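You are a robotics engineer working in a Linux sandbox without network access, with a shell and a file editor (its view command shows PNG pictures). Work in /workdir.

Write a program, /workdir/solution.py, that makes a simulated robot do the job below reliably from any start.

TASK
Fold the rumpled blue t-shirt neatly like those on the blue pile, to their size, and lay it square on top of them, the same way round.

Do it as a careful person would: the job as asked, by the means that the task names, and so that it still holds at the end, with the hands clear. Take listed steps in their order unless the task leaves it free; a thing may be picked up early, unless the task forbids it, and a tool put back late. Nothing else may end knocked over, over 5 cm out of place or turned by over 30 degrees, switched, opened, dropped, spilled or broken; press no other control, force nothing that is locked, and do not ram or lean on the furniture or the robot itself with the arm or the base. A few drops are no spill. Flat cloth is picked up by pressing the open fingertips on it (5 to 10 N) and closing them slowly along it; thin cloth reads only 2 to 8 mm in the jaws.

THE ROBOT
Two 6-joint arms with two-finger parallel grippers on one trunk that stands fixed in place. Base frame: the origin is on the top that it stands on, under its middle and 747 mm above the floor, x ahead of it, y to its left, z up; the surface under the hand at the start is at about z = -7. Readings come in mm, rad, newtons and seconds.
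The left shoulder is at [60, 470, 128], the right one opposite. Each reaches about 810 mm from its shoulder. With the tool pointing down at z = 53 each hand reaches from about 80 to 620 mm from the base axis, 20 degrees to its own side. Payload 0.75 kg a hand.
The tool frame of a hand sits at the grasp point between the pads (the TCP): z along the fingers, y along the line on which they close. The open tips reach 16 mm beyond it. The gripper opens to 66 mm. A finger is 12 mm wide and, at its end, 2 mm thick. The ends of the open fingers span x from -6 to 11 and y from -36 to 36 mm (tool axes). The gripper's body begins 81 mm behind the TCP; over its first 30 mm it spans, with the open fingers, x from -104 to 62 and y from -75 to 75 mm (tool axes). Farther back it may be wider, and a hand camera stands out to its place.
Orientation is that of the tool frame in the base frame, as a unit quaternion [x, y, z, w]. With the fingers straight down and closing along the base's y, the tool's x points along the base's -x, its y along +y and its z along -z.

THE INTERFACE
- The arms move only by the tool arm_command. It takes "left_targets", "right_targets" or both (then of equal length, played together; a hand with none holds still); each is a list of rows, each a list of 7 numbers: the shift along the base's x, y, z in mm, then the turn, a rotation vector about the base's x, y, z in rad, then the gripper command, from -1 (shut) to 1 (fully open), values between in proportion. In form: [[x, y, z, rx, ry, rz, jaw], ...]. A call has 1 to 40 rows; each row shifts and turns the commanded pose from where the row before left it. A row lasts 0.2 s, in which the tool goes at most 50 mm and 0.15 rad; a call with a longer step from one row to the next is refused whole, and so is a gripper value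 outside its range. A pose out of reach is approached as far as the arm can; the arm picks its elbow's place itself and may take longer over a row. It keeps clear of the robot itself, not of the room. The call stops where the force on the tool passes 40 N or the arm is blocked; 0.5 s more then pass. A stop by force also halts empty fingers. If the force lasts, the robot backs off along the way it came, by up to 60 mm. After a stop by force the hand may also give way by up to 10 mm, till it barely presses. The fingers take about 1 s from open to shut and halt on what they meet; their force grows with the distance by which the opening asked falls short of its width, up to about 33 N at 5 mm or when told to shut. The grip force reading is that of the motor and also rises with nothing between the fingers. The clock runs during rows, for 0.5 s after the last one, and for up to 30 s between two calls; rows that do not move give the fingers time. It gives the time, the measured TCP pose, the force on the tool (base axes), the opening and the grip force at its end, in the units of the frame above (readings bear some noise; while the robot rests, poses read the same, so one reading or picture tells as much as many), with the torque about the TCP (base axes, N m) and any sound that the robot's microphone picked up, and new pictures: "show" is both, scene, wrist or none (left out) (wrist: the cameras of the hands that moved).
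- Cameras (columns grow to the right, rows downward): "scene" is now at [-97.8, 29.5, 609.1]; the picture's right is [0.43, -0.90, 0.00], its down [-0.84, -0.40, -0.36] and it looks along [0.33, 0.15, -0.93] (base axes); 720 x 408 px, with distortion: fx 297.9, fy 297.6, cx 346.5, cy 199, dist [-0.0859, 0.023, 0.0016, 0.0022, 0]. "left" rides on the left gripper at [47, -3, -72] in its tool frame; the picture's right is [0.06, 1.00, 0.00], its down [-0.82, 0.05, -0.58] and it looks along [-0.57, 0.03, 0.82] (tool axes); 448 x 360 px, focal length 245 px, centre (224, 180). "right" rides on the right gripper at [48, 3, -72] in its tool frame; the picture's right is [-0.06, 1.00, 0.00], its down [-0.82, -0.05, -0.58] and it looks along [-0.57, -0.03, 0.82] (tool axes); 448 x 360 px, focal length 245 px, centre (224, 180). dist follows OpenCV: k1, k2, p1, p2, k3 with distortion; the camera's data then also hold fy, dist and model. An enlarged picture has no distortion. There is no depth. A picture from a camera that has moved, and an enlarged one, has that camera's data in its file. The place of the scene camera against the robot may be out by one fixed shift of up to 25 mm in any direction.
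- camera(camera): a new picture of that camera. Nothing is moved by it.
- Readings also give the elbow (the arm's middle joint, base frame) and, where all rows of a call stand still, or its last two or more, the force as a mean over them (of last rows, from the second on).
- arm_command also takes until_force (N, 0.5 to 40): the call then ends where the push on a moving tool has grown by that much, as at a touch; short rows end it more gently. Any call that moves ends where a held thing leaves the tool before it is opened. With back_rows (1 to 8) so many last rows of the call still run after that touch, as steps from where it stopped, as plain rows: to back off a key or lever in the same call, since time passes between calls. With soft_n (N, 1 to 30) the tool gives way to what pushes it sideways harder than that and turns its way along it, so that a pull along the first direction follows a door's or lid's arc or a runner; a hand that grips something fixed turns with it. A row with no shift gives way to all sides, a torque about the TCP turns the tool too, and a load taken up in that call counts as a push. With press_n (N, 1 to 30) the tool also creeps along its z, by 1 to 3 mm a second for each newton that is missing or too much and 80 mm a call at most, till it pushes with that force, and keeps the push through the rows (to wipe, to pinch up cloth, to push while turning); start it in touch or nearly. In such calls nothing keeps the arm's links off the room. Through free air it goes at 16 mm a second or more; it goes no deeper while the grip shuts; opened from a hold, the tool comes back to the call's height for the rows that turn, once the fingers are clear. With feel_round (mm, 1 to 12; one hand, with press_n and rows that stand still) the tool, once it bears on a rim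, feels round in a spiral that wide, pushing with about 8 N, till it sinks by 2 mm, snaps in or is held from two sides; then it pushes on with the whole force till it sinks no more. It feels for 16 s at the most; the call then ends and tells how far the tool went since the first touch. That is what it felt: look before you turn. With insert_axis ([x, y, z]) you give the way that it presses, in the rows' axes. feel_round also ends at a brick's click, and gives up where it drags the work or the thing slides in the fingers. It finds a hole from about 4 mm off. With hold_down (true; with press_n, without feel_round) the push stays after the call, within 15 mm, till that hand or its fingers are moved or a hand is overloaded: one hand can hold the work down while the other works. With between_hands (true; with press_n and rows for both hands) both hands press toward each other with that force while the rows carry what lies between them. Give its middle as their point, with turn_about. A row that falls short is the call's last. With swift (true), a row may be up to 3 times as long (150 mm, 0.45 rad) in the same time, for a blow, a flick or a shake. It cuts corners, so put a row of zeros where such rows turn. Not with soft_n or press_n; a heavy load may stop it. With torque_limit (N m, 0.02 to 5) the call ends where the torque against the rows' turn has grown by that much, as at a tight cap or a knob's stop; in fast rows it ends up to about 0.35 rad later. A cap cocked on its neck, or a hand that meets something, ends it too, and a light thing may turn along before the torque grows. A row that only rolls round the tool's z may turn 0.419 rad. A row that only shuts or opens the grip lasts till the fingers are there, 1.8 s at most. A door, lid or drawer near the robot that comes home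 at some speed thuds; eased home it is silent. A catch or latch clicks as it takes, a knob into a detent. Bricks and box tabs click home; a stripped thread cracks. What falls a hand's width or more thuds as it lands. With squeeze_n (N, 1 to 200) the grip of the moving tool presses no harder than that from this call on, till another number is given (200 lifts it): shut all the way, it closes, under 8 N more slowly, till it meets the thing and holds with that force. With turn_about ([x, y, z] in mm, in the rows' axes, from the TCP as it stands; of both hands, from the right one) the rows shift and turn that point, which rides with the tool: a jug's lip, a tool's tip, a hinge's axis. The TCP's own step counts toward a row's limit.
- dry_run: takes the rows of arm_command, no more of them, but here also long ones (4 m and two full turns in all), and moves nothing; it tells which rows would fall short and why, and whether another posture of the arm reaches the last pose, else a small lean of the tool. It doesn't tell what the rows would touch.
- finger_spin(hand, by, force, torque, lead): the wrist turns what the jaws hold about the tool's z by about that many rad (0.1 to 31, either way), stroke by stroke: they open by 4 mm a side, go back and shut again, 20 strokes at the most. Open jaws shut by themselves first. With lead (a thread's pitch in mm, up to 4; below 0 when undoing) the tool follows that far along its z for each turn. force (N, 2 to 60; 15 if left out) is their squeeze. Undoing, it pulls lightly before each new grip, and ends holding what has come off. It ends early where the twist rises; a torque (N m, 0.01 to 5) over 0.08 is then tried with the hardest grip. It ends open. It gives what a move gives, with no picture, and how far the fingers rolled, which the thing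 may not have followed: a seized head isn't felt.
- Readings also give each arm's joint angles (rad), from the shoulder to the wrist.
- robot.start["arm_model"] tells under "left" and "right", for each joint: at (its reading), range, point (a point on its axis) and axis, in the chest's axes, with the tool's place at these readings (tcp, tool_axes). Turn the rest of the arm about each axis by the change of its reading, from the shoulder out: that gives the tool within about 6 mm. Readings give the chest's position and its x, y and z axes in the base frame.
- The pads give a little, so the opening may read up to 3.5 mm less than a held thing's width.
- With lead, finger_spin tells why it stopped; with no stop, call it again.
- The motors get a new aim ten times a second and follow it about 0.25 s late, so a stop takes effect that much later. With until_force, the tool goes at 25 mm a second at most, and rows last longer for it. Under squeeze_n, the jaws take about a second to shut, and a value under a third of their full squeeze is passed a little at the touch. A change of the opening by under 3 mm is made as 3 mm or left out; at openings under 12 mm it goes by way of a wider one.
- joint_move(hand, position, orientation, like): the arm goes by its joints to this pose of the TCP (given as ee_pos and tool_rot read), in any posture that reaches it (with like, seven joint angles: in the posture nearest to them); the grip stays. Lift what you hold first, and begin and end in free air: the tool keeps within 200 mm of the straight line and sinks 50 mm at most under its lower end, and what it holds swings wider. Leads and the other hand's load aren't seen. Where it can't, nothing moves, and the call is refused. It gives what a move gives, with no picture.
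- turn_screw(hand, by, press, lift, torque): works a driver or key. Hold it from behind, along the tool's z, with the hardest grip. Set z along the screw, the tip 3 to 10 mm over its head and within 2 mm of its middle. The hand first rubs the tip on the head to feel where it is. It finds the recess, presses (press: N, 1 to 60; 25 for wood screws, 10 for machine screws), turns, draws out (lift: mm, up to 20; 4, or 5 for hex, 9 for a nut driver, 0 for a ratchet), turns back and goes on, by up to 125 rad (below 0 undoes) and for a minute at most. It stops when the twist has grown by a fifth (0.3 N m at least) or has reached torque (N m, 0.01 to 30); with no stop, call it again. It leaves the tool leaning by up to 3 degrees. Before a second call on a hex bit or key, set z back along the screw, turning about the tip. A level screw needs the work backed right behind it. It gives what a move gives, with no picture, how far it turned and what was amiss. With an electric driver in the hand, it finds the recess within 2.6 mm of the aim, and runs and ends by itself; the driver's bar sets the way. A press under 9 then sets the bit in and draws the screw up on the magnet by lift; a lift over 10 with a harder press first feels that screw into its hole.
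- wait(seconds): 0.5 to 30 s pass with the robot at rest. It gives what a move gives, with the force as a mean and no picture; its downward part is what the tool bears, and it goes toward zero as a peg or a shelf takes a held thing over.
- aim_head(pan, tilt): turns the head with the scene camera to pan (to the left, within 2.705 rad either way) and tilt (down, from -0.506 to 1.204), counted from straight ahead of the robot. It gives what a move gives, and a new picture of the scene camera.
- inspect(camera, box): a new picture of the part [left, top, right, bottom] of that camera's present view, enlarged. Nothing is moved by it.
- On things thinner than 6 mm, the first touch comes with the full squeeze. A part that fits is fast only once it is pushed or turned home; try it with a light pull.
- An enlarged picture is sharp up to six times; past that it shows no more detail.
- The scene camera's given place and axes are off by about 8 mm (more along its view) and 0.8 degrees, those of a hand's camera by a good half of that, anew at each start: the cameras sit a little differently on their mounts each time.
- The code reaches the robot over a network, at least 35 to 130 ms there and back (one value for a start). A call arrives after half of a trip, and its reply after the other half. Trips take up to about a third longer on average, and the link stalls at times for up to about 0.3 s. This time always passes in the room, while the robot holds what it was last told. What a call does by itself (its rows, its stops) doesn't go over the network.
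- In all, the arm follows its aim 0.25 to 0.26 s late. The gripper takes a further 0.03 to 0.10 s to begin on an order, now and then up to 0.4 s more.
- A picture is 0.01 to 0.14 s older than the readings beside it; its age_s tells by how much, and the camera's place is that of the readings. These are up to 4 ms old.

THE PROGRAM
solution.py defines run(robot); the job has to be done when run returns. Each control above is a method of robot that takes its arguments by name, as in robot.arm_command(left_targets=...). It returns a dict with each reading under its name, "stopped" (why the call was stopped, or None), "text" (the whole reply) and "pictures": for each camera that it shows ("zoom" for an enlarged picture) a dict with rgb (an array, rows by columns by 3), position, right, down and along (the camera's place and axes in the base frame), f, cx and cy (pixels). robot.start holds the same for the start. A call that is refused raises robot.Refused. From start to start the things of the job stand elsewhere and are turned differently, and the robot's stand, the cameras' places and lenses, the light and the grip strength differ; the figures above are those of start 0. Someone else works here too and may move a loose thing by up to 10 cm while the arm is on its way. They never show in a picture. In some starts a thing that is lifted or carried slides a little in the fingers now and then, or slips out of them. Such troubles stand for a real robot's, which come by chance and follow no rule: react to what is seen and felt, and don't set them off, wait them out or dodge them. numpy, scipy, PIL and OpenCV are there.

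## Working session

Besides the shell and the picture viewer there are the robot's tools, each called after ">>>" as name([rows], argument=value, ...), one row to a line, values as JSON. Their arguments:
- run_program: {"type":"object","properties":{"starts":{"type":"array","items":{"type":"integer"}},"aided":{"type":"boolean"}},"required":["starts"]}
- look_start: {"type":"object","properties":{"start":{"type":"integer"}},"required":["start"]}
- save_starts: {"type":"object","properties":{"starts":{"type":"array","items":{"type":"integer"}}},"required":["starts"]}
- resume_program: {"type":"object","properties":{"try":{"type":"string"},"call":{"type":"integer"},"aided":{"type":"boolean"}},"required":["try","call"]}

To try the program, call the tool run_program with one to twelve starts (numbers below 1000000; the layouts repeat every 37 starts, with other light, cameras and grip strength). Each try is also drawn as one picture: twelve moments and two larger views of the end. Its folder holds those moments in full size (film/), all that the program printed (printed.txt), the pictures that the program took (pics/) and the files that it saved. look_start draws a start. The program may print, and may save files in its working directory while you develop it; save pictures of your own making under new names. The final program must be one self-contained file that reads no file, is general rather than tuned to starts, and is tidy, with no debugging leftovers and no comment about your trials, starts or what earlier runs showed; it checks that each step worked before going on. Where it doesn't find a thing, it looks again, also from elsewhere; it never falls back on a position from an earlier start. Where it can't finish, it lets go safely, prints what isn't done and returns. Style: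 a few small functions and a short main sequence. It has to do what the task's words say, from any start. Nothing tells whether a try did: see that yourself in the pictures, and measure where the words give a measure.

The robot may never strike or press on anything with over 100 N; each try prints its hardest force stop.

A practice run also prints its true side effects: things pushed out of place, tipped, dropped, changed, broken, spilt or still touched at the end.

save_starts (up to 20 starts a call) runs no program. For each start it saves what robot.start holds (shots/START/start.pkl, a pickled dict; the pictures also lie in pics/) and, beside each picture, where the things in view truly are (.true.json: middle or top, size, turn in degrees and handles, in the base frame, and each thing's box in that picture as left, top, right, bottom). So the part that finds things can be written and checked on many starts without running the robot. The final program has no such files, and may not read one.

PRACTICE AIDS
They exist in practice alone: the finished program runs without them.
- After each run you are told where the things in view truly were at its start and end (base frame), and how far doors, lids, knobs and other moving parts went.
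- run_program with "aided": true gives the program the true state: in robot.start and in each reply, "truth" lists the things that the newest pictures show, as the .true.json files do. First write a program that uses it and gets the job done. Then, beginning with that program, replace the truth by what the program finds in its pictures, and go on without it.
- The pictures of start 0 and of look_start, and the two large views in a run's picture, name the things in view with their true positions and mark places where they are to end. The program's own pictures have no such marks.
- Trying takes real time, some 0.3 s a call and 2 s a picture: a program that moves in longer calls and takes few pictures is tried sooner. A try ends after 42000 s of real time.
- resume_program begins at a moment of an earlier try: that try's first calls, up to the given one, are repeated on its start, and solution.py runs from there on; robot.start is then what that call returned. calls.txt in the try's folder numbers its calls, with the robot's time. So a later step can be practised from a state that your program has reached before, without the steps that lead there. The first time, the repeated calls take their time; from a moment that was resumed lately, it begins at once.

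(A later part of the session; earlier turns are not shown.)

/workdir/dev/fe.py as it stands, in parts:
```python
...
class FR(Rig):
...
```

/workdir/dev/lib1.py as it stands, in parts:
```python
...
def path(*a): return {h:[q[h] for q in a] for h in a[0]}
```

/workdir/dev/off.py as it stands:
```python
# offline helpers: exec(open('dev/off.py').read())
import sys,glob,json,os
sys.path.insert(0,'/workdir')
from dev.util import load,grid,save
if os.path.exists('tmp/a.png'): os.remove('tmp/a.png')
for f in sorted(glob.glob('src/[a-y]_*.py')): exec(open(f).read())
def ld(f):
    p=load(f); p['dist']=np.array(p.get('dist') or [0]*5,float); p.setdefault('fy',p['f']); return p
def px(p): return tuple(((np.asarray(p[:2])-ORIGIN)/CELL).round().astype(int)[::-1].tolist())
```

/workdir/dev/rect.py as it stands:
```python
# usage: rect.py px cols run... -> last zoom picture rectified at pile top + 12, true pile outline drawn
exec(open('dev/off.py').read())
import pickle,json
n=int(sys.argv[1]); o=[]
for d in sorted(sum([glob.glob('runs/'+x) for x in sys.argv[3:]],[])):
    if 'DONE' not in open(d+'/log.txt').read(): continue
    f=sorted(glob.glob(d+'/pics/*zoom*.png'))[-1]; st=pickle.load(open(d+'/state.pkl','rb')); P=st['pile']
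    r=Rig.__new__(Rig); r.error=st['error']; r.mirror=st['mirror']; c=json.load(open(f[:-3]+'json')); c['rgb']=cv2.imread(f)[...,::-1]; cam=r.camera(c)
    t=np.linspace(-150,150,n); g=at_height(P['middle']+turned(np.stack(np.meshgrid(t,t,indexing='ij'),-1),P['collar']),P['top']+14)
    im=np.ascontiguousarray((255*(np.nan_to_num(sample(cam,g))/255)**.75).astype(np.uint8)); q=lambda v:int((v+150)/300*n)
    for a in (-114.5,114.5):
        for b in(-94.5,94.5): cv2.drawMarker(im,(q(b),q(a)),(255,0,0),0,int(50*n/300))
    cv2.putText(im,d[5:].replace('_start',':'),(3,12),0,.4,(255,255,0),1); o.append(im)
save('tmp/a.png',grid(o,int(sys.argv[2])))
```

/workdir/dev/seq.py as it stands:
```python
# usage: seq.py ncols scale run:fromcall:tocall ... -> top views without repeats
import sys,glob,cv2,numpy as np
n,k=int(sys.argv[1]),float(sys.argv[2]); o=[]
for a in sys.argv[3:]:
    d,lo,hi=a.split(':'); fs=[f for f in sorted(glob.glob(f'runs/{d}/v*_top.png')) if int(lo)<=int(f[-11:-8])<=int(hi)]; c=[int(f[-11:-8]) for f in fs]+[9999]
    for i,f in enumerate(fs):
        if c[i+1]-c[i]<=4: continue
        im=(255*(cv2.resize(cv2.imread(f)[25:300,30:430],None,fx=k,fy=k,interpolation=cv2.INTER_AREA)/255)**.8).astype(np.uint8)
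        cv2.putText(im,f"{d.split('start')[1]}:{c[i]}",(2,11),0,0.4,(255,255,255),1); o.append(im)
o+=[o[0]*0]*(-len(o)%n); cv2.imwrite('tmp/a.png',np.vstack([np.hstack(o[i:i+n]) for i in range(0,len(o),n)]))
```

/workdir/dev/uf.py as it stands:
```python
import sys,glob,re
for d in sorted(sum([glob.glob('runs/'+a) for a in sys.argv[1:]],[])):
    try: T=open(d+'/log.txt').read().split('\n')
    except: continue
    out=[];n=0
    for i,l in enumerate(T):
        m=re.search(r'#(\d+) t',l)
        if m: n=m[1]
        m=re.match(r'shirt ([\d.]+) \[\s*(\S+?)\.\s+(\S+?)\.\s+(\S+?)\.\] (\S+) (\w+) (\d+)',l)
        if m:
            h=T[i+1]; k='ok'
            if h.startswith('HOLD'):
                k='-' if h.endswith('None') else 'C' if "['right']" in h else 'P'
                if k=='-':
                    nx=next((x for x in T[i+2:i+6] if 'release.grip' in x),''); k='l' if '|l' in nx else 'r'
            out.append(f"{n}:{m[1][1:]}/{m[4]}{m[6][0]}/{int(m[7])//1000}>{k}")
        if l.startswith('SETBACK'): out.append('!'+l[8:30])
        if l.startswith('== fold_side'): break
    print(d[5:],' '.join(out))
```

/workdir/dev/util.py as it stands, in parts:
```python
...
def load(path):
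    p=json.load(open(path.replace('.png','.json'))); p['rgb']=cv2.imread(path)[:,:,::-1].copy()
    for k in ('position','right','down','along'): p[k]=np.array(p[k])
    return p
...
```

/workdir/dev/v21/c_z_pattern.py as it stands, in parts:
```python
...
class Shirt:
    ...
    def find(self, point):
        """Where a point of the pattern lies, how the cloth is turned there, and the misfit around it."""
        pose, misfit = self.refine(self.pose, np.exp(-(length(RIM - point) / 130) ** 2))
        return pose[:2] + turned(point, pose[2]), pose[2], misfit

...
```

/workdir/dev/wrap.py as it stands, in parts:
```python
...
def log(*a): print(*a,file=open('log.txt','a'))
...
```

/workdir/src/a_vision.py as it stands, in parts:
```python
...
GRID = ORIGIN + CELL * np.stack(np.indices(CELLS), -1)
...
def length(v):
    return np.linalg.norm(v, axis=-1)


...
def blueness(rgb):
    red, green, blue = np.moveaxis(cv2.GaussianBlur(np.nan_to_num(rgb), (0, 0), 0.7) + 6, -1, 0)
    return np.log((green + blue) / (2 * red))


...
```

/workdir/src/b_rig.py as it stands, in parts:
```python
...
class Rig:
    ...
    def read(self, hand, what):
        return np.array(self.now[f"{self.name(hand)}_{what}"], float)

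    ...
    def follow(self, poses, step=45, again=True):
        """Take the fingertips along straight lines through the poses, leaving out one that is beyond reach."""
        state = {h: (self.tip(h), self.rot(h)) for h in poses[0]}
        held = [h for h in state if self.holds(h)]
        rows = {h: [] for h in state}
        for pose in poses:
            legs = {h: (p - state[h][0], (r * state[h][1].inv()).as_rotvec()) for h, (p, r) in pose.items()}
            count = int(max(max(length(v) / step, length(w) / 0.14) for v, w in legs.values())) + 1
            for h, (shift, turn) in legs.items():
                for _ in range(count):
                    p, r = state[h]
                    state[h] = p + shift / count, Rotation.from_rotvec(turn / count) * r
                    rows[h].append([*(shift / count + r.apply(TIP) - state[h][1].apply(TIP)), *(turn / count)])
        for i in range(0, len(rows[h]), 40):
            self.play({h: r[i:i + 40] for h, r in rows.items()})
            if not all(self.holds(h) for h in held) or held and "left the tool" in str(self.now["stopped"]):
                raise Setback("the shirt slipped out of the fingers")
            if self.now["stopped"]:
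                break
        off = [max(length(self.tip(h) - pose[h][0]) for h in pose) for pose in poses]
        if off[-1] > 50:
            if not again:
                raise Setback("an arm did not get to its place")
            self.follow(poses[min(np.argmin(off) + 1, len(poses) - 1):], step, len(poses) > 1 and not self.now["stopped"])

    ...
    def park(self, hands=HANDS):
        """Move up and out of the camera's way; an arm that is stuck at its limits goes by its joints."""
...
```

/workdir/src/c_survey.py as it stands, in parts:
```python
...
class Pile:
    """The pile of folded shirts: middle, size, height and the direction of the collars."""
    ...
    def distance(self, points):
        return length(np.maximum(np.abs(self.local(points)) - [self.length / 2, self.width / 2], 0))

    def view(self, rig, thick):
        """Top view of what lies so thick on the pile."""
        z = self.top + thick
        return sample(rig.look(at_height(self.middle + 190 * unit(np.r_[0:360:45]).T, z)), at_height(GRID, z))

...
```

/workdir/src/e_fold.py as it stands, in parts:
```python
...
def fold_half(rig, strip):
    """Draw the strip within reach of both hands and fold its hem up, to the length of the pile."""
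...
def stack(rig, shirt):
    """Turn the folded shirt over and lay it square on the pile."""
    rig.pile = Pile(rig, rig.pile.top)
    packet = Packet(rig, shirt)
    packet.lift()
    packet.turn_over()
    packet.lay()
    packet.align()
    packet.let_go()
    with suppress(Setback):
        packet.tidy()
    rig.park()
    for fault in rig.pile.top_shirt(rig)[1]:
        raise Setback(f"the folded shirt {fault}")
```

```bash
cd /workdir; python3 dev/brief.py '070_*' | sed 's/ mid\/top [0-9. ]*#/ #/g; s/\]\]n-\?[0-9]*/]]/g; s/the shirt //g; s/the folded shirt //g' | cut -c1-900; python3 dev/rect.py 260 5 '070_*'
```

```text
070:343 E422 .97F .97T .97T .97 [176 427 0.87] [180 224 0.88] #114 t232 SETBACK FORCED 1; .99x .97F .98T .98T .98 [176 428 0.89] [181 227 0.88] [[-4,4],[-4,-4]] [[-2,5],[-1,5]] [[-2,5],[-1,5]] [ 2 1 -4] emblem 0.94 [3 2] out 0.0 c [-12,19] neck [95,23] #282 t562 DONE;
070:344 E434 .97F .97T .96T .97 [176 426 0.83] PM92 fold_half.move [-1 -4 0 -2] [178 229 0.9] [[8,-3],[8,6]] [[8,-3],[8,7]] [[8,-3],[8,6]] [12 -6 4] emblem 0.9 [12 -2] out 0.0 c [-7,6] neck [92,12] #141 t265 SETBACK FORCED 0; .9x .97x .97x .97F .97T .96T .98 [173 425 0.88] [178 234 0.9] [[9,-21],[4,-24]] [[22,-17],[20,4]] [[18,-6],[14,4]] [[12,-2],[6,8]] [[14,-2],[9,14]] [[14,-3],[11,5]] [18 -6 4] emblem 0.83 [15 -2] out 0.0 c [-3,8] neck [110,16] #409 t740 DONE;
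070:345 E362 .96F .96T .95T .97 [170 426 0.89] [174 221 0.88] PM120 stack.let_go [ -2 -10 14 0] PM122 stack.let_go [ -5 -4 -14 1] [[11,-5],[6,30]] [[10,-3],[9,26]] [[11,-4],[9,15]] [[13,-3],[10,13]] [[13,-3],[10,13]] [[11,-3],[9,11]] [15 -5 10] emblem 0.77 [13 -0] out 0.0 c [-6,0] neck [100,15] #174 t311 SETBACK is creased; .9x .96F .95T .96T .95 [171 431 0.89] [178 215 0.91] PM330 stack.let_go [ -1 -12 13 0] PM331 stack.let_go [ -4 -7 -13 2] [[-3,-6],[-5,-5]] [[-3,-7],[-3,1]] [[-3,-7],[-3,1]] [ 1 -10 4] emblem 0.84 [ 1 -7] out 460.0 c [-26,-9] neck [84,14] #352 t653 DONE;
070:346 E406 .95F .97T .98T .97 [175 423 0.9] [178 222 0.92] #119 t255 SETBACK FORCED 1; .95T .9T .91T .91x .84x .86x .81x .85x .84x #344 t677 SETBACK does not lie open;
070:347 E458 .88x .98F .97T .95 [174 428 0.91] [177 215 0.91] [[-2,8],[-7,0]] [[2,10],[-1,1]] [[2,5],[-3,4]] [[4,7],[-2,5]] [[5,13],[0,13]] [[5,15],[2,19]] [ 9 12 4] emblem 0.74 [ 6 13] out 0.0 c [-4,21] neck [101,30] #192 t357 SETBACK is creased; .9x .95F .96T .97T .98 [168 425 0.92] [171 219 0.92] PM348 stack.let_go [-6 -7 -1 4] [[4,2],[5,5]] [[6,2],[7,6]] [[6,2],[7,5]] [10 -2 -4] emblem 0.89 [11 2] out 44.0 c [-4,-2] neck [103,4] #368 t725 DONE;
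070:348 E422 .87x .93x .82x .91T STOP#120 stopped in row 1 (right hand): #121 t203 SETBACK slipped out of the fingers; PM125 pick_up.clear.move [-3 -4 0 -7] .99x .91F .95T .98 [177 426 0.94] [175 217 0.88] [[-8,23],[-7,19]] [[-8,23],[-7,17]] [[-6,14],[-8,25]] [[-6,15],[-8,20]] [[-6,15],[-9,19]] [[-4,18],[-8,15]] [ 0 14 4] emblem 0.84 [-4 11] out 0.0 c [0,19] neck [98,17] #299 t529 SETBACK is off the pile; .9x .96x [-16 2 2] emblem 0.93 [-17 -2] out 0.0 c [0,19] neck [98,17] #375 t677 SETBACK does not lie open;
070:349 E406 .98F .96T .97T .97 [167 422 0.93] [175 222 0.92] [[-1,-17],[2,-30]] [[12,-14],[13,-1]] [[8,-3],[8,0]] [[8,-3],[8,0]] [12 -7 2] emblem 0.93 [12 -6] out 0.0 c [-4,-8] neck [111,13] #153 t287 DONE;
070:350 E450 .98F .96T .97T .97 [166 423 0.93] [178 222 0.9] [[3,-8],[4,7]] [[7,-8],[8,5]] [[7,-8],[8,5]] [ 11 -10 8] emblem 0.87 [12 -5] out 0.0 c [0,7] neck [80,14] #141 t271 DONE;
070:353 E398 .85x .97x .82x .91x .95F .88T .89x .87x .88x .9x .96x .93F .95T .97T .99 [179 422 0.92] [183 219 0.9] [[-2,5],[-6,13]] [[0,5],[-5,11]] [[0,5],[-5,10]] [[4,5],[-1,11]] [[6,7],[1,17]] [[12,16],[9,15]] [16 12 0] emblem 0.91 [13 11] out 0.0 c [-105,700] neck [-58,714] #412 t735 DONE;
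070:354 E478 .98F .96T .97T .98 [165 421 0.93] [169 220 0.89] #112 t239 SETBACK FORCED 1; STOP#136 stopped in row 1 (left hand): #136 t297 SETBACK slipped out of the fingers; STOP#151 stopped in row 1 (right hand): #152 t327 SETBACK slipped out of the fingers; .98x .98x .97F .98T .99T .99 [166 428 0.93] [168 223 0.91] PM305 stack.let_go [-1 -4 -1 3] [[8,-2],[16,9]] [[10,-3],[17,8]] [[8,-2],[17,7]] [12 -6 -4] emblem 0.94 [21 1] out 12.0 c [8,1] neck [112,12] #327 t676 DONE;
070:355 E422 .97F .96T .96T .97 [172 429 0.93] [177 218 0.91] #109 t239 SETBACK FORCED 1; PM111 withdraw.release.move [-1 -4 0 -2] .88x .92x .97x .98x .95F .97T .99 [177 439 0.9] [187 235 0.87] [[3,5],[1,-2]] [[5,6],[5,4]] [[11,10],[8,10]] [[11,10],[7,13]] [[9,9],[8,3]] [[11,13],[7,9]] [15 8 -4] emblem 1.0 [11 7] out 0.0 c [-9,0] neck [114,-4] #376 t724 DONE;
070:356 E366 .98x .85x .97F .96T .97 [180 420 0.91] [183 215 0.89] [[6,-5],[3,-4]] [[8,-4],[7,2]] [[8,-4],[7,1]] [12 -7 2] emblem 0.96 [11 -5] out 0.0 c [-1,8] neck [102,21] #176 t339 DONE;
```

View /workdir/tmp/a.png

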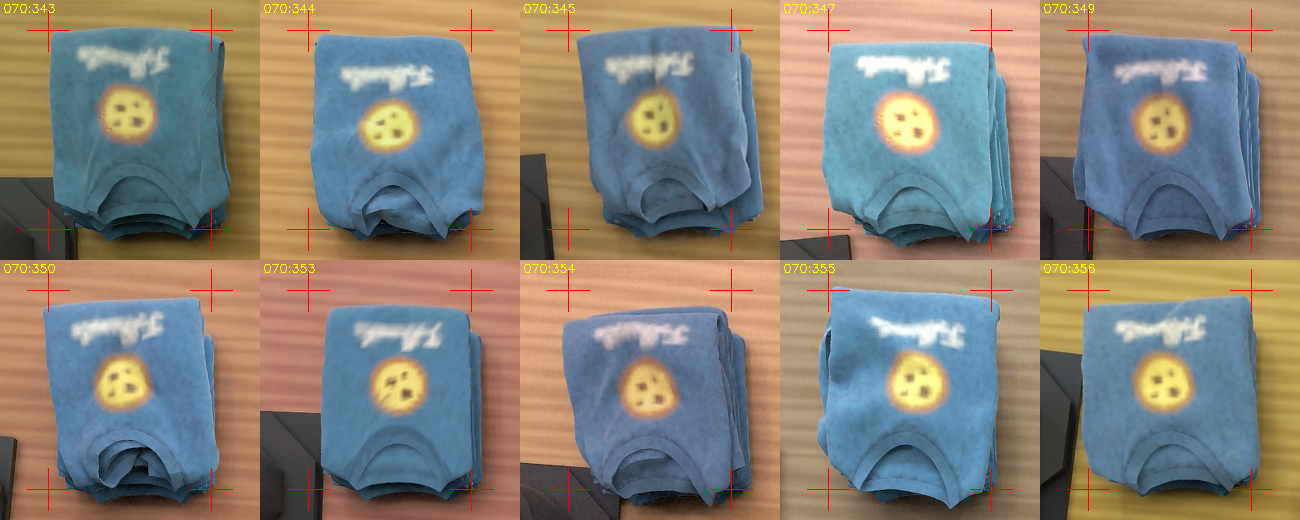

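```bash
cd /workdir && grep "#38[5-9] \|#39[0-9] \|#4[01][0-9] " runs/070_start353/log.txt | sed 's/ r[0-9]* / /; s/ t[0-9]*\.[0-9] / /; s/ T\[\(\[[^]]*\]\).*/ \1/; s/^[a-z_]*\.//' | cut -c1-170; echo; grep "#11[7-9] \|#12[0-3] " runs/070_start345/log.txt | sed 's/ r[0-9]* / /; s/ t[0-9]*\.[0-9] / /; s/ T\[\(\[[^]]*\]\).*/ \1/; s/^[a-z_]*\.//' | cut -c1-170; grep "^survey " runs/070_start345/log.txt runs/070_start353/log.txt | cut -c1-200; python3 - <<'E'
import glob,cv2,numpy as np
def pics(d,ns):
    c=[int(l.split()[0].strip(':.')) for l in open(d+'/calls.txt') if 'inspect' in l]; fs=sorted(glob.glob(d+'/pics/*_zoom.png')); F=dict(zip(c,fs))
    return [cv2.imread(F[min(c,key=lambda k:abs(k-n))]) for n in ns]
ims=pics('runs/070_start353',[402,411])+[cv2.imread('runs/070_start353/film.png')[600:,700:1220]]+pics('runs/070_start345',[117])
ims=[cv2.resize(i,(int(250*i.shape[1]/i.shape[0]),250),interpolation=cv2.INTER_AREA) for i in ims]
cv2.imwrite('tmp/a.png',np.hstack(ims))
E
```

```text
stroke.move #385  |l [155,310,137] h-179 t32 F[0,2,4] g12.5 |r [154,175,149] h-179 t42 F[-4,-14,-2] g11.9  [86,214,78]
stroke.settle #386  |l [153,306,84] h-179 t29 F[1,2,4] g12.5 |r [156,182,89] h-179 t40 F[0,1,3] g11.9  [86,214,78]
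touch.grip #387  |l [153,306,82] h-179 t29 F[1,2,6] g12.5 |r [156,182,79] h-179 t40 F[2,2,5] g11.9  [86,214,78]
touch.grip #388  |l [153,306,80] h-179 t29 F[0,1,5] g12.5 |r [156,182,76] h-179 t40 F[1,2,4] g11.9  [86,214,78]
touch.grip #389  |l [153,306,77] h-179 t29 F[0,1,5] g12.5 |r [156,182,74] h-179 t40 F[0,2,5] g11.9  [86,214,78]
tidy.stroke #390  |l [153,324,72] h-174 t29 F[6,-7,0] g12.5 |r [155,175,69] h-178 t40 F[2,15,6] g11.0  [85,213,78]
stroke.shift #391  |l [149,326,136] h-178 t29 F[1,-3,-6] g12.5 |r [156,172,110] h-179 t37 F[0,0,-4] g11.9  [85,214,78]
stroke.move #392  |l [124,337,146] h-179 t33 F[8,-4,1] g12.5 |r [124,122,153] h-179 t41 F[3,11,0] g11.9  [85,214,78]
stroke.move #394  |l [151,308,133] h-179 t32 F[7,-2,2] g12.5 |r [154,173,148] h-178 t42 F[-2,-12,-3] g11.9  [85,214,78]
stroke.settle #395  |l [152,306,88] h-179 t29 F[1,2,5] g12.5 |r [156,181,87] h-179 t40 F[0,-6,2] g11.9  [85,214,78]
touch.grip #396  |l [153,306,85] h-179 t29 F[0,2,6] g12.5 |r [156,182,78] h-179 t40 F[1,2,4] g11.9  [85,214,78]
touch.grip #397  |l [152,307,82] h-179 t29 F[0,1,6] g12.5 |r [156,182,72] h-179 t40 F[0,3,6] g11.9  [85,213,78]
touch.grip #398  |l [152,307,80] h-179 t29 F[-1,1,5] g12.5 |r [156,182,72] h-179 t40 F[0,2,5] g11.9  [85,213,78]
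tidy.stroke #399  |l [152,325,75] h-174 t29 F[6,-6,0] g12.5 |r [154,175,69] h-179 t40 F[3,15,7] g11.0  [85,212,77]
stroke.shift #400  |l [150,325,140] h-178 t29 F[2,-2,-6] g12.5 |r [154,172,108] h-179 t38 F[0,1,-4] g11.9  [85,213,78]
stroke.move #401  |l [121,337,148] h-180 t33 F[7,-4,1] g12.5 |r [126,121,153] h-179 t41 F[3,14,0] g11.9  [85,213,78]
stroke.move #403  |l [107,290,130] h-179 t36 F[6,-2,2] g12.5 |r [109,167,151] h-179 t42 F[-1,-13,-2] g11.9  [85,213,78]
stroke.settle #404  |l [108,284,90] h-179 t33 F[0,2,4] g12.5 |r [109,175,87] h-179 t40 F[0,2,4] g11.9  [85,213,78]
touch.grip #405  |l [107,285,86] h-179 t32 F[-1,1,5] g12.5 |r [109,175,82] h-179 t40 F[1,2,4] g11.9  [85,213,78]
touch.grip #406  |l [108,284,83] h-179 t32 F[0,0,7] g12.5 |r [109,175,75] h-179 t40 F[0,2,3] g11.9  [85,213,77]
touch.grip #407  |l [108,284,81] h-179 t32 F[1,2,7] g12.5 |r [109,175,70] h-179 t40 F[0,3,4] g11.9  [85,212,77]
touch.grip #408  |l [108,284,79] h-179 t32 F[0,1,6] g12.5 |r [109,175,70] h-179 t40 F[0,2,4] g11.9  [85,212,77]
tidy.stroke #409  |l [108,304,74] h-179 t33 F[6,-7,-3] g12.5 |r [109,190,69] h-179 t41 F[0,-15,4] g11.9  [85,222,81]
stroke.shift #410  |l [106,305,139] h-178 t33 F[2,-2,-5] g12.5 |r [108,189,99] h-179 t37 F[-1,-1,-4] g11.9  [84,221,80]
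stroke.move #411  |l [116,337,146] h-179 t34 F[-7,1,-4] g12.5 |r [119,122,155] h-179 t41 F[0,12,1] g11.9  [84,214,82]
park.move #412  |l [299,479,237] h-46 t20 F[-6,-2,-5] g12.5 |r [298,-482,262] h46 t3 F[-5,0,-6] g11.9  [199,-387,1]

align.settle #118  |l [111,261,83] h174 t36 F[-6,-18,-4] g7.3 |r [101,141,84] h175 t41 F[2,11,5] g9.8  [60,155,73]
let_go.grip #119  |l [112,268,79] h173 t34 F[-1,0,0] g32.2 |r [101,143,88] h175 t41 F[1,6,1] g31.5  [59,157,69]
let_go #120  |l [110,281,86] h174 t34 F[0,-3,-7] g32.2 |r [99,127,78] h175 t43 F[6,14,10] g30.4  [58,145,72]
let_go #121  |l [111,287,93] h174 t34 F[0,-4,-6] g32.2 |r [99,127,78] h175 t43 F[5,13,10] g30.4  [57,144,72]
let_go #122  |l [117,299,149] h174 t34 F[0,-3,-7] g32.2 |r [91,103,112] h175 t39 F[0,-1,-6] g31.5  [54,140,66]
stroke.move #123  |l [112,244,133] h174 t40 F[-4,5,-2] g12.2 |r [103,146,152] h175 t42 F[-1,-14,-3] g11.5  [54,140,66]
runs/070_start345/log.txt:survey 1.0 [3.62e+02 1.10e-01] pile [155. 195.] 174.7 186 228 57.8 table -4.0
runs/070_start353/log.txt:survey 1.0 [ 3.98e+02 -2.00e-02] pile [169. 250.] -177.9 191 227 56.8 table -4.0
```

View /workdir/tmp/a.png

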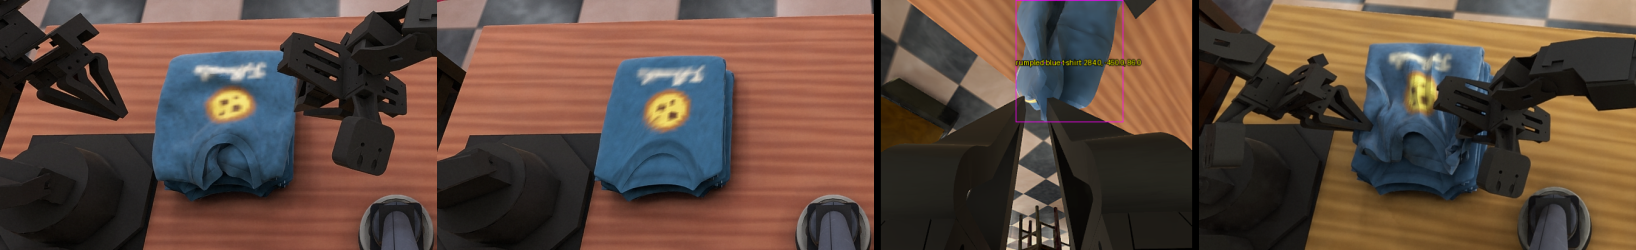

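```bash
cd /workdir && cat > dev/lg.py <<'E'
import glob,re,sys,numpy as np
def tips(l):
    return {m[1]:(np.array(m[2].split(','),float),np.array(m[3].split(','),float)) for m in re.finditer(r'\|([lr]) \[([^]]*)\] h\S+ t\S+ F\[([^]]*)\]',l)}
for d in sorted(sum([glob.glob('runs/'+x) for x in sys.argv[2:]],[])):
    S=open(d+'/log.txt').read().split('\n'); top=None; o=''; last=None; pm=''; prevtop=None; st=''
    for l in S:
        if l.startswith('survey '): p=l.split(']')[2].split(); top=float(p[3]); col=float(p[0]); u=np.array([np.cos(np.radians(col)),np.sin(np.radians(col))]); A=np.array([u,[-u[1],u[0]]])
        t=tips(l)
        if sys.argv[1]=='g':
            if 'let_go.grip' in l: t0=t; o=f"{d[5:8]}:{d[14:]} z0 {t['l'][0][2]-top:.0f},{t['r'][0][2]-top:.0f}"; pm=''; c0=np.array(eval(l[l.index(' T[')+2:])[0])
            elif 'stack.let_go' in l and t: o+=' | L%d/%d R%d/%d f%d'%(np.hypot(*(t['l'][0]-t0['l'][0])[:2]),t['l'][0][2]-top,np.hypot(*(t['r'][0]-t0['r'][0])[:2]),t['r'][0][2]-top,t['r'][1][2]); c1=np.array(eval(l[l.index(' T[')+2:])[0])
            elif l.startswith('PILE') and o: pm+=' PM'
            elif o and 'stroke' in l: print(o,'dy',(c1-c0)[1],pm); o=''
        else:
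            if l.startswith('tidy.stroke'): st=' '.join('%s%s f%d'%(h,np.int32(np.round(A@(t[h][0]-last[h][0])[:2])).tolist(),t[h][1][2]) for h in 'lr')+' span%d'%np.hypot(*(last['l'][0]-last['r'][0])[:2])
            if l.startswith('TOP'):
                T=np.array(eval(l[4:l.find(']]')+2]))
                if st and prevtop is not None and k>0 and 'span12' not in st and 'span13' not in st: print(d[5:8],d[14:],'M' if abs(col)<90 else ' ',str(prevtop.tolist()).replace(' ',''),st.replace(', ',','),'->',str((T-prevtop).tolist()).replace(' ',''))
                if st and prevtop is not None: k+=1
                prevtop=T; st=''
            if l.startswith('== stack'): prevtop=None; k=0
        if len(t)==2: last=t
E
python3 dev/lg.py g '069_*' '070_*'; python3 dev/lg.py s '067_*' '069_*' '070_*'
```

```text
069:333 z0 21,22 | L14/29 R13/6 f-4 | L31/49 R30/50 f-2 | L34/85 R34/84 f-4 dy 0 
069:334 z0 24,23 | L13/29 R21/17 f-2 | L31/47 R32/50 f0 | L32/89 R33/83 f-5 dy -13  PM
069:335 z0 19,18 | L14/30 R13/25 f-2 | L30/49 R29/50 f-1 | L32/88 R34/85 f-5 dy -1 
069:336 z0 22,18 | L14/29 R9/33 f-2 | L32/48 R32/50 f-2 | L32/88 R34/82 f-5 dy 0 
069:337 z0 24,25 | L11/30 R11/19 f-3 | L31/47 R32/51 f-2 | L31/88 R35/81 f-6 dy 0 
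069:338 z0 22,19 | L14/29 R8/36 f-2 | L31/47 R31/49 f0 | L32/88 R33/82 f-6 dy 0 
069:339 z0 25,26 | L12/31 R12/16 f-2 | L33/47 R30/50 f-3 | L33/88 R35/85 f-5 dy 0 
069:340 z0 26,25 | L11/30 R15/13 f-2 | L32/45 R31/49 f-1 | L32/87 R32/84 f-6 dy 0 
069:341 z0 24,20 | L12/30 R11/29 f-2 | L33/45 R31/49 f-2 | L32/87 R36/81 f-5 dy -1 
069:352 z0 24,18 | L11/32 R14/12 f-3 | L31/48 R31/49 f-2 | L32/87 R32/84 f-5 dy 0 
070:343 z0 25,27 | L11/33 R10/37 f-2 | L31/47 R31/50 f-1 | L34/89 R34/86 f-4 dy 1 
070:344 z0 25,23 | L11/32 R12/32 f-5 | L33/48 R32/49 f-2 | L35/83 R35/83 f-5 dy 0 
070:344 z0 25,23 | L12/30 R10/35 f-4 | L32/48 R31/49 f-3 | L32/88 R35/84 f-6 dy 0 
070:345 z0 21,30 | L13/28 R16/20 f10 | L19/35 R16/20 f10 | L31/91 R41/54 f-6 dy -17  PM PM
070:345 z0 22,28 | L14/31 R17/18 f7 | L32/47 R37/30 f-2 | L32/88 R35/84 f-6 dy -22  PM PM
070:347 z0 29,21 | L24/26 R11/29 f-3 | L32/46 R31/49 f-2 | L32/88 R34/84 f-4 dy 0 
070:347 z0 23,31 | L14/30 R20/18 f-2 | L31/48 R32/44 f-3 | L32/88 R33/84 f-5 dy -14  PM
070:348 z0 24,18 | L13/32 R10/35 f-2 | L32/46 R33/48 f0 | L33/87 R32/83 f-5 dy -1 
070:349 z0 21,23 | L13/32 R13/36 f-2 | L30/49 R30/50 f0 | L32/87 R32/86 f-6 dy 0 
070:350 z0 23,21 | L15/28 R11/31 f-4 | L32/47 R31/50 f-2 | L32/89 R34/84 f-6 dy 0 
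070:353 z0 24,21 | L13/31 R11/38 f-2 | L31/47 R33/48 f0 | L31/90 R31/85 f-5 dy 0 
070:354 z0 25,26 | L23/27 R16/13 f0 | L33/46 R31/41 f-1 | L33/90 R33/84 f-4 dy -12  PM
070:355 z0 23,29 | L13/31 R19/19 f-3 | L33/44 R31/48 f-3 | L31/89 R36/83 f-7 dy -2 
070:356 z0 32,28 | L23/27 R15/11 f-2 | L35/45 R29/50 f-1 | L32/86 R33/83 f-6 dy 0 
067 259 M [[-5,12],[-6,-3]] l[96,41] f-5 r[104,-72] f0 span105 -> [[-3,-13],[-4,-6]]
067 268 M [[6,-60],[-1,-20]] l[95,34] f-5 r[101,-71] f0 span105 -> [[-8,10],[-6,-2]]
067 268 M [[-2,-50],[-7,-22]] l[93,36] f-6 r[100,-70] f-1 span106 -> [[0,4],[-1,1]]
067 268 M [[-2,-46],[-8,-21]] l[92,33] f-6 r[100,-72] f-1 span106 -> [[-1,13],[-3,6]]
067 268 M [[-3,-33],[-11,-15]] l[16,15] f-6 r[21,-50] f0 span152 -> [[-1,-11],[0,-17]]
067 274 M [[3,17],[2,-9]] l[90,31] f5 r[81,-69] f-1 span110 -> [[-5,-25],[-4,-3]]
067 276   [[1,-18],[4,4]] l[107,-31] f1 r[110,69] f0 span112 -> [[2,15],[-2,4]]
067 281   [[-3,-11],[-1,3]] l[113,-33] f2 r[113,70] f1 span112 -> [[6,11],[1,0]]
067 293   [[1,-33],[2,2]] l[116,-33] f2 r[110,71] f1 span110 -> [[1,23],[-4,0]]
067 293   [[2,-10],[-2,2]] l[116,-36] f1 r[113,75] f0 span105 -> [[-3,9],[-2,3]]
069 333 M [[-8,27],[-11,2]] l[94,41] f-7 r[111,-63] f0 span111 -> [[-2,-23],[-5,-17]]
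069 334   [[3,-10],[1,7]] l[112,-34] f3 r[115,68] f0 span109 -> [[4,11],[-1,-1]]
069 336   [[13,-8],[12,3]] l[114,-42] f2 r[118,69] f1 span105 -> [[-2,10],[-4,-6]]
069 337 M [[2,25],[-5,-11]] l[104,37] f-5 r[109,-73] f-1 span104 -> [[-4,-17],[-3,-4]]
069 337 M [[1,11],[-4,-4]] l[103,38] f-6 r[110,-69] f-2 span107 -> [[-1,-6],[-3,-7]]
069 339   [[2,22],[-1,2]] l[100,-31] f2 r[108,67] f0 span112 -> [[1,-18],[-4,-7]]
069 341   [[5,-22],[4,-1]] l[102,-32] f2 r[103,72] f2 span111 -> [[0,18],[-2,3]]
069 352   [[5,-42],[0,-7]] l[100,-32] f3 r[103,75] f0 span105 -> [[-4,24],[-4,8]]
069 352   [[1,-18],[-4,1]] l[21,-10] f-3 r[27,51] f-2 span155 -> [[4,-3],[3,6]]
069 352   [[5,-21],[-1,7]] l[96,-31] f2 r[104,75] f0 span103 -> [[-3,17],[-2,5]]
069 352   [[2,-4],[-3,12]] l[-20,-33] f-6 r[-16,63] f-1 span119 -> [[0,-3],[2,-8]]
070 344   [[22,-17],[20,4]] l[105,-33] f0 r[105,79] f1 span104 -> [[-4,11],[-6,0]]
070 344   [[18,-6],[14,4]] l[99,-33] f1 r[105,73] f0 span108 -> [[-6,4],[-8,4]]
070 344   [[12,-2],[6,8]] l[22,-8] f2 r[24,48] f1 span159 -> [[2,0],[3,6]]
070 344   [[14,-2],[9,14]] l[-20,-27] f-6 r[-14,66] f1 span119 -> [[0,-1],[2,-9]]
070 345   [[11,-4],[9,15]] l[-10,-28] f-6 r[-14,65] f2 span117 -> [[2,1],[1,-2]]
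070 345   [[13,-3],[10,13]] l[-14,-29] f-4 r[-8,69] f0 span117 -> [[0,0],[0,0]]
070 347   [[2,10],[-1,1]] l[107,-39] f3 r[114,76] f-1 span101 -> [[0,-5],[-2,3]]
070 347   [[2,5],[-3,4]] l[27,-12] f2 r[27,51] f0 span151 -> [[2,2],[1,1]]
070 347   [[4,7],[-2,5]] l[27,-13] f2 r[28,47] f0 span154 -> [[1,6],[2,8]]
070 347   [[5,13],[0,13]] l[26,-11] f2 r[28,51] f-1 span153 -> [[0,2],[2,6]]
070 348   [[-8,23],[-7,17]] l[122,-63] f1 r[137,46] f0 span101 -> [[2,-9],[-1,8]]
070 348   [[-6,14],[-8,25]] l[-2,-30] f-3 r[15,63] f2 span119 -> [[0,1],[0,-5]]
070 348   [[-6,15],[-9,19]] l[-3,-31] f-3 r[15,63] f2 span119 -> [[2,3],[1,-4]]
070 349   [[12,-14],[13,-1]] l[104,-31] f1 r[109,71] f1 span110 -> [[-4,11],[-5,1]]
070 353   [[0,5],[-5,10]] l[25,-12] f1 r[34,49] f0 span154 -> [[4,0],[4,1]]
070 353   [[4,5],[-1,11]] l[29,-13] f1 r[30,50] f0 span153 -> [[2,2],[2,6]]
070 353   [[6,7],[1,17]] l[-11,-32] f-4 r[-9,67] f1 span116 -> [[6,9],[8,-2]]
070 355   [[5,6],[5,4]] l[22,-7] f0 r[26,42] f1 span163 -> [[6,4],[3,6]]
070 355   [[11,10],[8,10]] l[27,-10] f1 r[27,44] f1 span157 -> [[0,0],[-1,3]]
070 355   [[11,10],[7,13]] l[-18,-28] f1 r[-12,65] f1 span117 -> [[-2,-1],[1,-10]]
070 355   [[9,9],[8,3]] l[28,-12] f1 r[29,46] f1 span156 -> [[2,4],[-1,6]]
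```

```bash
cd /workdir && for s in 070_start344 070_start345 070_start347 070_start353 070_start355 069_start352; do echo -n "$s "; awk '/^OFFSET/{for(i=1;i<=NF;i++) if($i=="emblem") e=$(i+1)} /^TOP/{printf "%s%s ", e, ($0~/creased/?"c":"")} /== stack/{printf "| "}' runs/$s/log.txt; echo; done; python3 dev/uf.py 070_start346 070_start353 070_start348 | cut -c1-330; python3 dev/seq.py 8 0.4 070_start346:120:345 070_start353:25:290
```

```text
070_start344 | 0.88 0.9 0.9 | 0.88 0.88 0.81 0.77c 0.82 0.83 
070_start345 | 0.88 0.84 0.81 0.81 0.8 0.77c | 0.8c 0.84 0.84 
070_start347 | 0.74c 0.81 0.79c 0.7c 0.68c 0.74c | 0.82 0.82 0.89 
070_start353 | 0.77c 0.8 0.8c 0.78c 0.82 0.91 
070_start355 | | 0.65c 0.72c 0.77c 0.9 0.79c 1.0 
069_start352 | 0.76c 0.9 0.8c 0.89 0.86 0.87 
070_start346 31:.95/134u/67>C 42:.97/191d/94>P 54:.98/182u/82>P 65:.97/184d/84>ok
070_start348 31:.87/243u/16>l 65:.93/215d/52>r 79:.82/81d/39>l 106:.91/197d/62>P !the shirt slipped out  148:.99/281d/67>l 161:.91/137d/54>C 172:.95/194u/87>P 183:.98/188d/83>ok
070_start353 31:.85/81u/20>l 60:.97/204d/56>r 74:.82/71d/39>l 103:.91/209d/54>r 118:.95/135u/63>C 129:.88/196d/72>P 147:.89/187u/59>l 176:.87/293d/50>l 204:.88/283u/52>l 223:.9/297d/52>r 251:.96/266d/72>l 264:.93/141u/60>C 275:.95/186d/88>P 287:.97/177u/78>P 298:.99/179d/81>ok
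```

View /workdir/tmp/a.png

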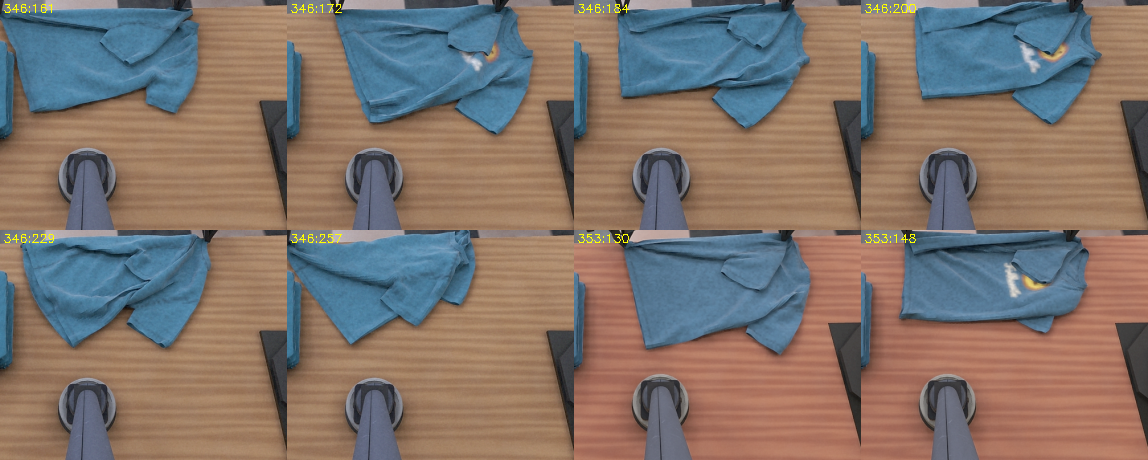

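```bash
cd /workdir && cat > dev/zs.py <<'E'
# usage: zs.py height cols run:n,n,n ... -> zoom pictures nearest to these calls
import glob,cv2,numpy as np,sys
sys.path.insert(0,'/workdir')
H=int(sys.argv[1]); ims=[]
for a in sys.argv[3:]:
    d,ns=a.split(':'); d='runs/'+d
    c=[int(l.split()[0].strip(':.')) for l in open(d+'/calls.txt') if 'inspect' in l]; F=dict(zip(c,sorted(glob.glob(d+'/pics/*_zoom.png'))))
    for n in map(int,ns.split(',')):
        k=min(c,key=lambda k:abs(k-n)); i=cv2.imread(F[k])
        if i.shape[1]>1.3*i.shape[0]: w=i.shape[1]; i=i[:,int(.17*w):int(.87*w)]
        i=cv2.resize(i,(int(H*1.25),H),interpolation=cv2.INTER_AREA); i=(255*(i/255)**.75).astype(np.uint8); cv2.putText(i,f'{d[14:]}:{k}',(3,12),0,.4,(0,255,255),1); ims.append(i)
C=int(sys.argv[2]); ims+=[0*ims[0]]*(-len(ims)%C); cv2.imwrite('tmp/a.png',np.vstack([np.hstack(ims[i:i+C]) for i in range(0,len(ims),C)]))
E
python3 dev/zs.py 230 4 070_start346:161,172,184,200,229,257 070_start353:130,148; grep "^shirt\|^HOLD\|pinch.grip" runs/070_start346/log.txt | sed 's/ T\[.*//; s/ r[0-9]* / /; s/ t[0-9]*\.[0-9] / /; s/ t[0-9]* F\[[^]]*\]//g' | cut -c1-140 | sed -n '/#13[0-9]/,/#250/p' | grep -v ^HOLD
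```

```text
take_tip.pinch.grip #133  |r [289,-162,-8] h37 g0.0 
take_tip.pinch.grip #140  |r [280,-148,-9] h37 g0.0 
take_tip.pinch.grip #146  |r [273,-124,-3] h38 g2.9 
take_tip.pinch.grip #156  |l [219,-49,-2] h-149 g2.7 
shirt 0.95 [275. 169. 198.] 6.4 down 68344.0
open_out.pinch.grip #167  |l [188,110,-3] h-73 g4.7 |r [292,-223,-6] h106 g3.8 
shirt 0.9 [293.  73. 187.] 10.9 up 80584.0
open_out.pinch.grip #179  |l [170,9,-2] h-70 g3.2 |r [227,-309,-5] h92 g4.1 
shirt 0.91 [367. 101. 176.] 10.4 down 69676.0
open_out.pinch.grip #190  |l [234,71,-4] h-81 g3.1 |r [231,-262,-6] h81 g3.4 
shirt 0.91 [333.  95. 184.] 10.4 up 68452.0
take_tip.pinch.grip #205  |l [179,49,-3] h-121 g2.0 
take_tip.pinch.grip #219  |r [193,-115,-5] h114 g2.3 
shirt 0.84 [353. 161. 183.] 14.0 down 66424.0
take_tip.pinch.grip #233  |l [143,28,-3] h-97 g2.2 
take_tip.pinch.grip #248  |r [224,-177,-6] h-7 g2.5 
shirt 0.86 [262. 132. 215.] 13.7 down 52964.0
take_tip.pinch.grip #262  |r [240,-184,-6] h111 g2.3 
shirt 0.81 [ 658. -134.   69.] 12.0 down 28944.0
take_tip.pinch.grip #276  |l [233,-50,-2] h-81 g2.2 
take_tip.pinch.grip #290  |r [157,-117,-7] h143 g2.9 
shirt 0.85 [217. -67. 292.] 13.1 down 41452.0
take_tip.pinch.grip #304  |l [180,31,-2] h-85 g3.2 
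take_tip.pinch.grip #317  |r [207,-99,-6] h146 g3.1 
shirt 0.84 [390. 185. 172.] 14.6 up 58400.0
take_tip.pinch.grip #331  |r [172,-126,-6] h115 g3.2 
take_tip.pinch.grip #343  |l [268,24,-4] h169 g2.2 
```

View /workdir/tmp/a.png

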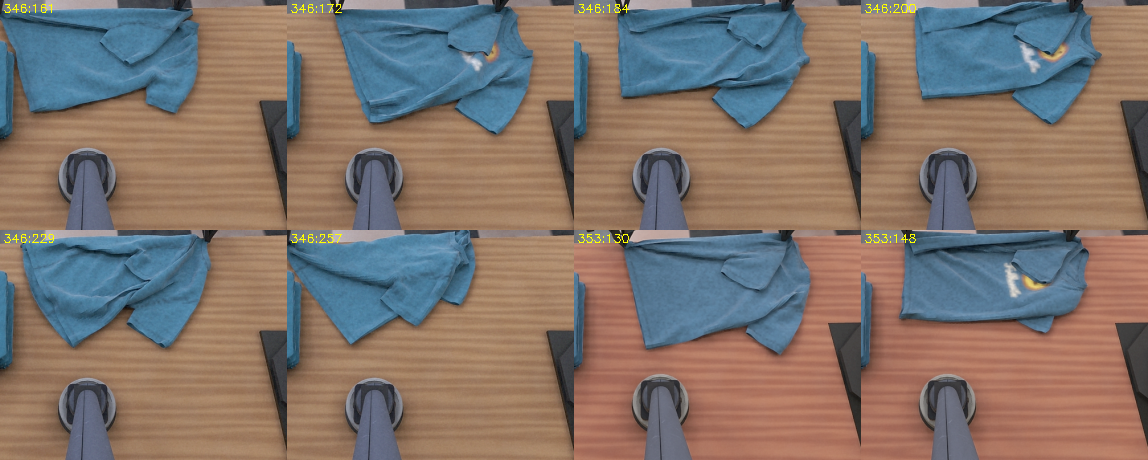

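```bash
cd /workdir && python3 dev/zs.py 240 4 070_start345:174 070_start347:150,158,192 070_start348:299 070_start355:335,343,351
```

```text
(no output)
```

View /workdir/tmp/a.png

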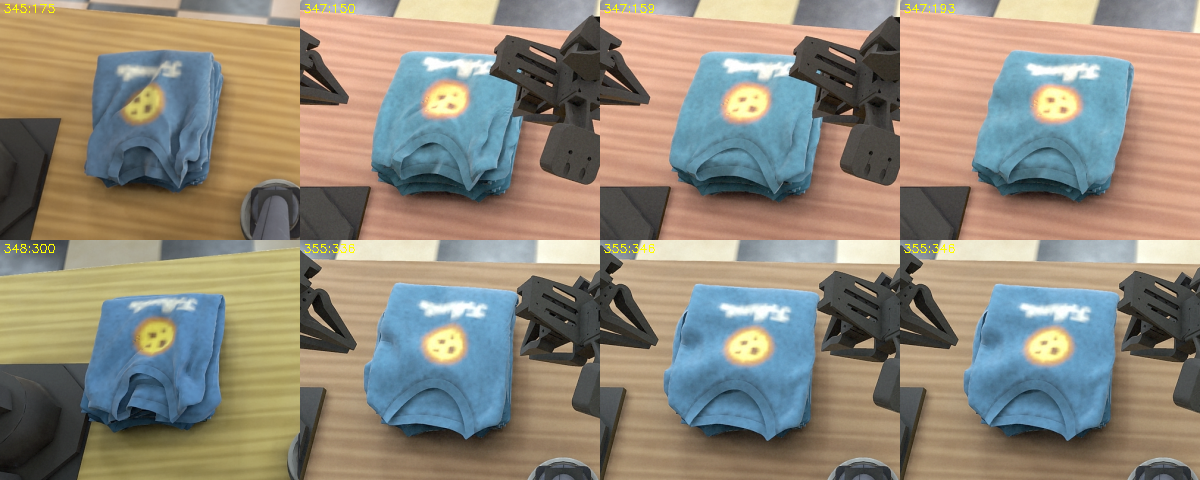

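```bash
cd /workdir && head -7 dev/fe.py | cut -c1-260; cat > dev/em.py <<'E'
# usage: em.py runs -> emblem area ratios of all looks at the stacked shirt, old and new
import sys; sys.path.insert(0,'/workdir'); __name__='x'
exec(open('dev/fe.py').read())
old=emblem
def new(rgb, cloth):
    red, green, blue = np.moveaxis(np.nan_to_num(rgb), -1, 0)
    cloth = ndimage.binary_erosion(ndimage.binary_fill_holes(ndimage.binary_dilation(cloth, iterations=6)), iterations=9)
    return ndimage.binary_opening(ndimage.binary_fill_holes(cloth & (red > 1.25 * blue + 10) & (green > blue + 10)))
ims=[]
for d in sorted(sum([glob.glob('runs/'+x) for x in sys.argv[1:]],[])):
    s=open(d+'/log.txt').read()
    c=[int(l.split()[0].strip(':.')) for l in open(d+'/calls.txt') if 'inspect' in l]; fs=sorted(glob.glob(d+'/pics/*_zoom.png'))
    if len(c)!=len(fs): continue
    F=dict(zip(c,fs)); st=pickle.load(open(d+'/state.pkl','rb')); rig=FR(st); o=''
    for m in re.finditer(r'(fold_half.park.move) #(\d+)|#(\d+)[^\n]*\nOFFSET[^\n]*\n(?:TRUEP[^\n]*\n)?TOP',s):
        if m[1]:
            if int(m[2])+2 not in F: continue
            rig.f=F[int(m[2])+2]; n0={}; o+=' |'
            for f in (old,new): emblem=f; rig.pile=Pile(rig,st['pile']['top']); n0[f]=len(rig.pile.emblem)
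        else:
            rig.f=F[int(m[3])+1]; P=rig.pile; v=P.view(rig,26); cl=(blueness(v)>rig.blue)&(P.distance(GRID)<90)|(length(GRID-P.middle)<80)
            o+=' %d>%d'%tuple(100*f(v,cl).sum()/n0[f] for f in (old,new))
    if o: print(d[5:8],d[14:],o)
E
python3 dev/em.py '065_*' '067_*' '068_*' '069_*' '070_*'
```

```text
# usage: fe.py run... -> lettering/emblem offsets of the final view against truth
exec(open('dev/off.py').read())
import pickle,re
class FR(Rig):
    def __init__(s,st): s.__dict__.update(st)
    def look(s,p): 
        cam=remounted(ld(s.f),s.error); cam.update({k:cam[k]*s.mirror for k in("position","right","down","along")}); return cam
065 236  | 101>103 106>107 106>107
065 238  | 96>97 61>65 47>52 48>53
065 241  | 95>97
065 245  | 73>76 76>79 76>79
065 248  | 93>95 95>97 87>88 87>89
065 249  | 83>86 94>96 93>95 96>98 96>98
065 251  | 90>93 102>104 97>101 97>100Traceback (most recent call last):
  File "/workdir/dev/em.py", line 14, in <module>
    F=dict(zip(c,fs)); st=pickle.load(open(d+'/state.pkl','rb')); rig=FR(st); o=''
                                      ~~~~^^^^^^^^^^^^^^^^^^^^^
FileNotFoundError: [Errno 2] No such file or directory: 'runs/065_start254/state.pkl'
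```

```bash
cd /workdir && python3 dev/em.py '067_*' '068_*' '069_*' '070_*'
```

```text
067 254  | 86>86 90>90 89>90 89>90
067 259  | 93>98 103>105 105>107 106>107
067 268  | 80>83 81>84 85>87 83>86 77>80 80>83
067 274  | 101>102 97>98 103>105 105>106 105>106
067 276  | 99>100 98>100 99>100 99>100
067 279  |
067 280  | 88>88 98>98 99>99
067 281  | 99>99 101>101 99>99 99>99
067 284  | 91>93 89>92 89>92
067 287  | 62>66 81>84 81>84
067 290  | 102>101 110>109 110>109
067 293  | 95>96 96>98 97>98 96>96 96>97
068 297  | 80>82 82>85 82>85
068 299  | 87>89 90>92 90>92
068 300  | 77>80 90>93 94>96 95>97 94>96 94>96
068 302  | 61>65 73>76
068 303  | | 92>93 97>97 96>98 97>98 97>98 97>98
068 306  | 70>74 96>98 87>90 88>90
068 308  | 81>83 86>86 86>86
068 320  | 96>99 96>99 97>98 95>98 95>97 96>97
068 331  | 88>89 95>95 93>93 93>93
068 332  | 72>78 95>96 95>96
069 333  | 98>100 104>106 97>98 95>97 95>97
069 334  | 86>94 92>101 85>94 84>94
069 335  | 91>93 100>102 101>102
069 336  | 91>92 95>96 86>88 87>88
069 337  | 94>94 95>94 90>90 90>91 88>88 89>90
069 338  | 93>93 91>94 91>94
069 339  | 81>83 88>88 89>89 89>90
069 340  | 75>79 89>91 89>91
069 341  | 85>90 98>100 88>92 89>93
069 342  |
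069 352  | 75>80 90>92 79>84 89>91 85>88 87>89
070 343  | | 89>91 94>96 94>96
070 344  | 88>88 89>89 89>89 | 87>87 88>90 81>82 76>79 82>84 82>84
070 345  | 87>89 84>87 81>83 80>84 80>83 76>79 | 79>82 83>86 84>85
070 346  |
070 347  | 74>91 81>96 78>94 69>96 68>97 73>95 | 81>102 82>104 88>104
070 348  | 92>94 90>92 91>93 87>88 85>87 84>86
070 349  | 95>96 97>97 93>94 92>93
070 350  | 80>83 86>89 86>89
070 353  | 76>78 80>82 79>81 78>82 81>84 90>91
070 354  | | 90>91 93>95 94>95
070 355  | | 65>81 71>85 76>91 90>99 78>94 100>103
070 356  | 87>89 96>98 96>98
```

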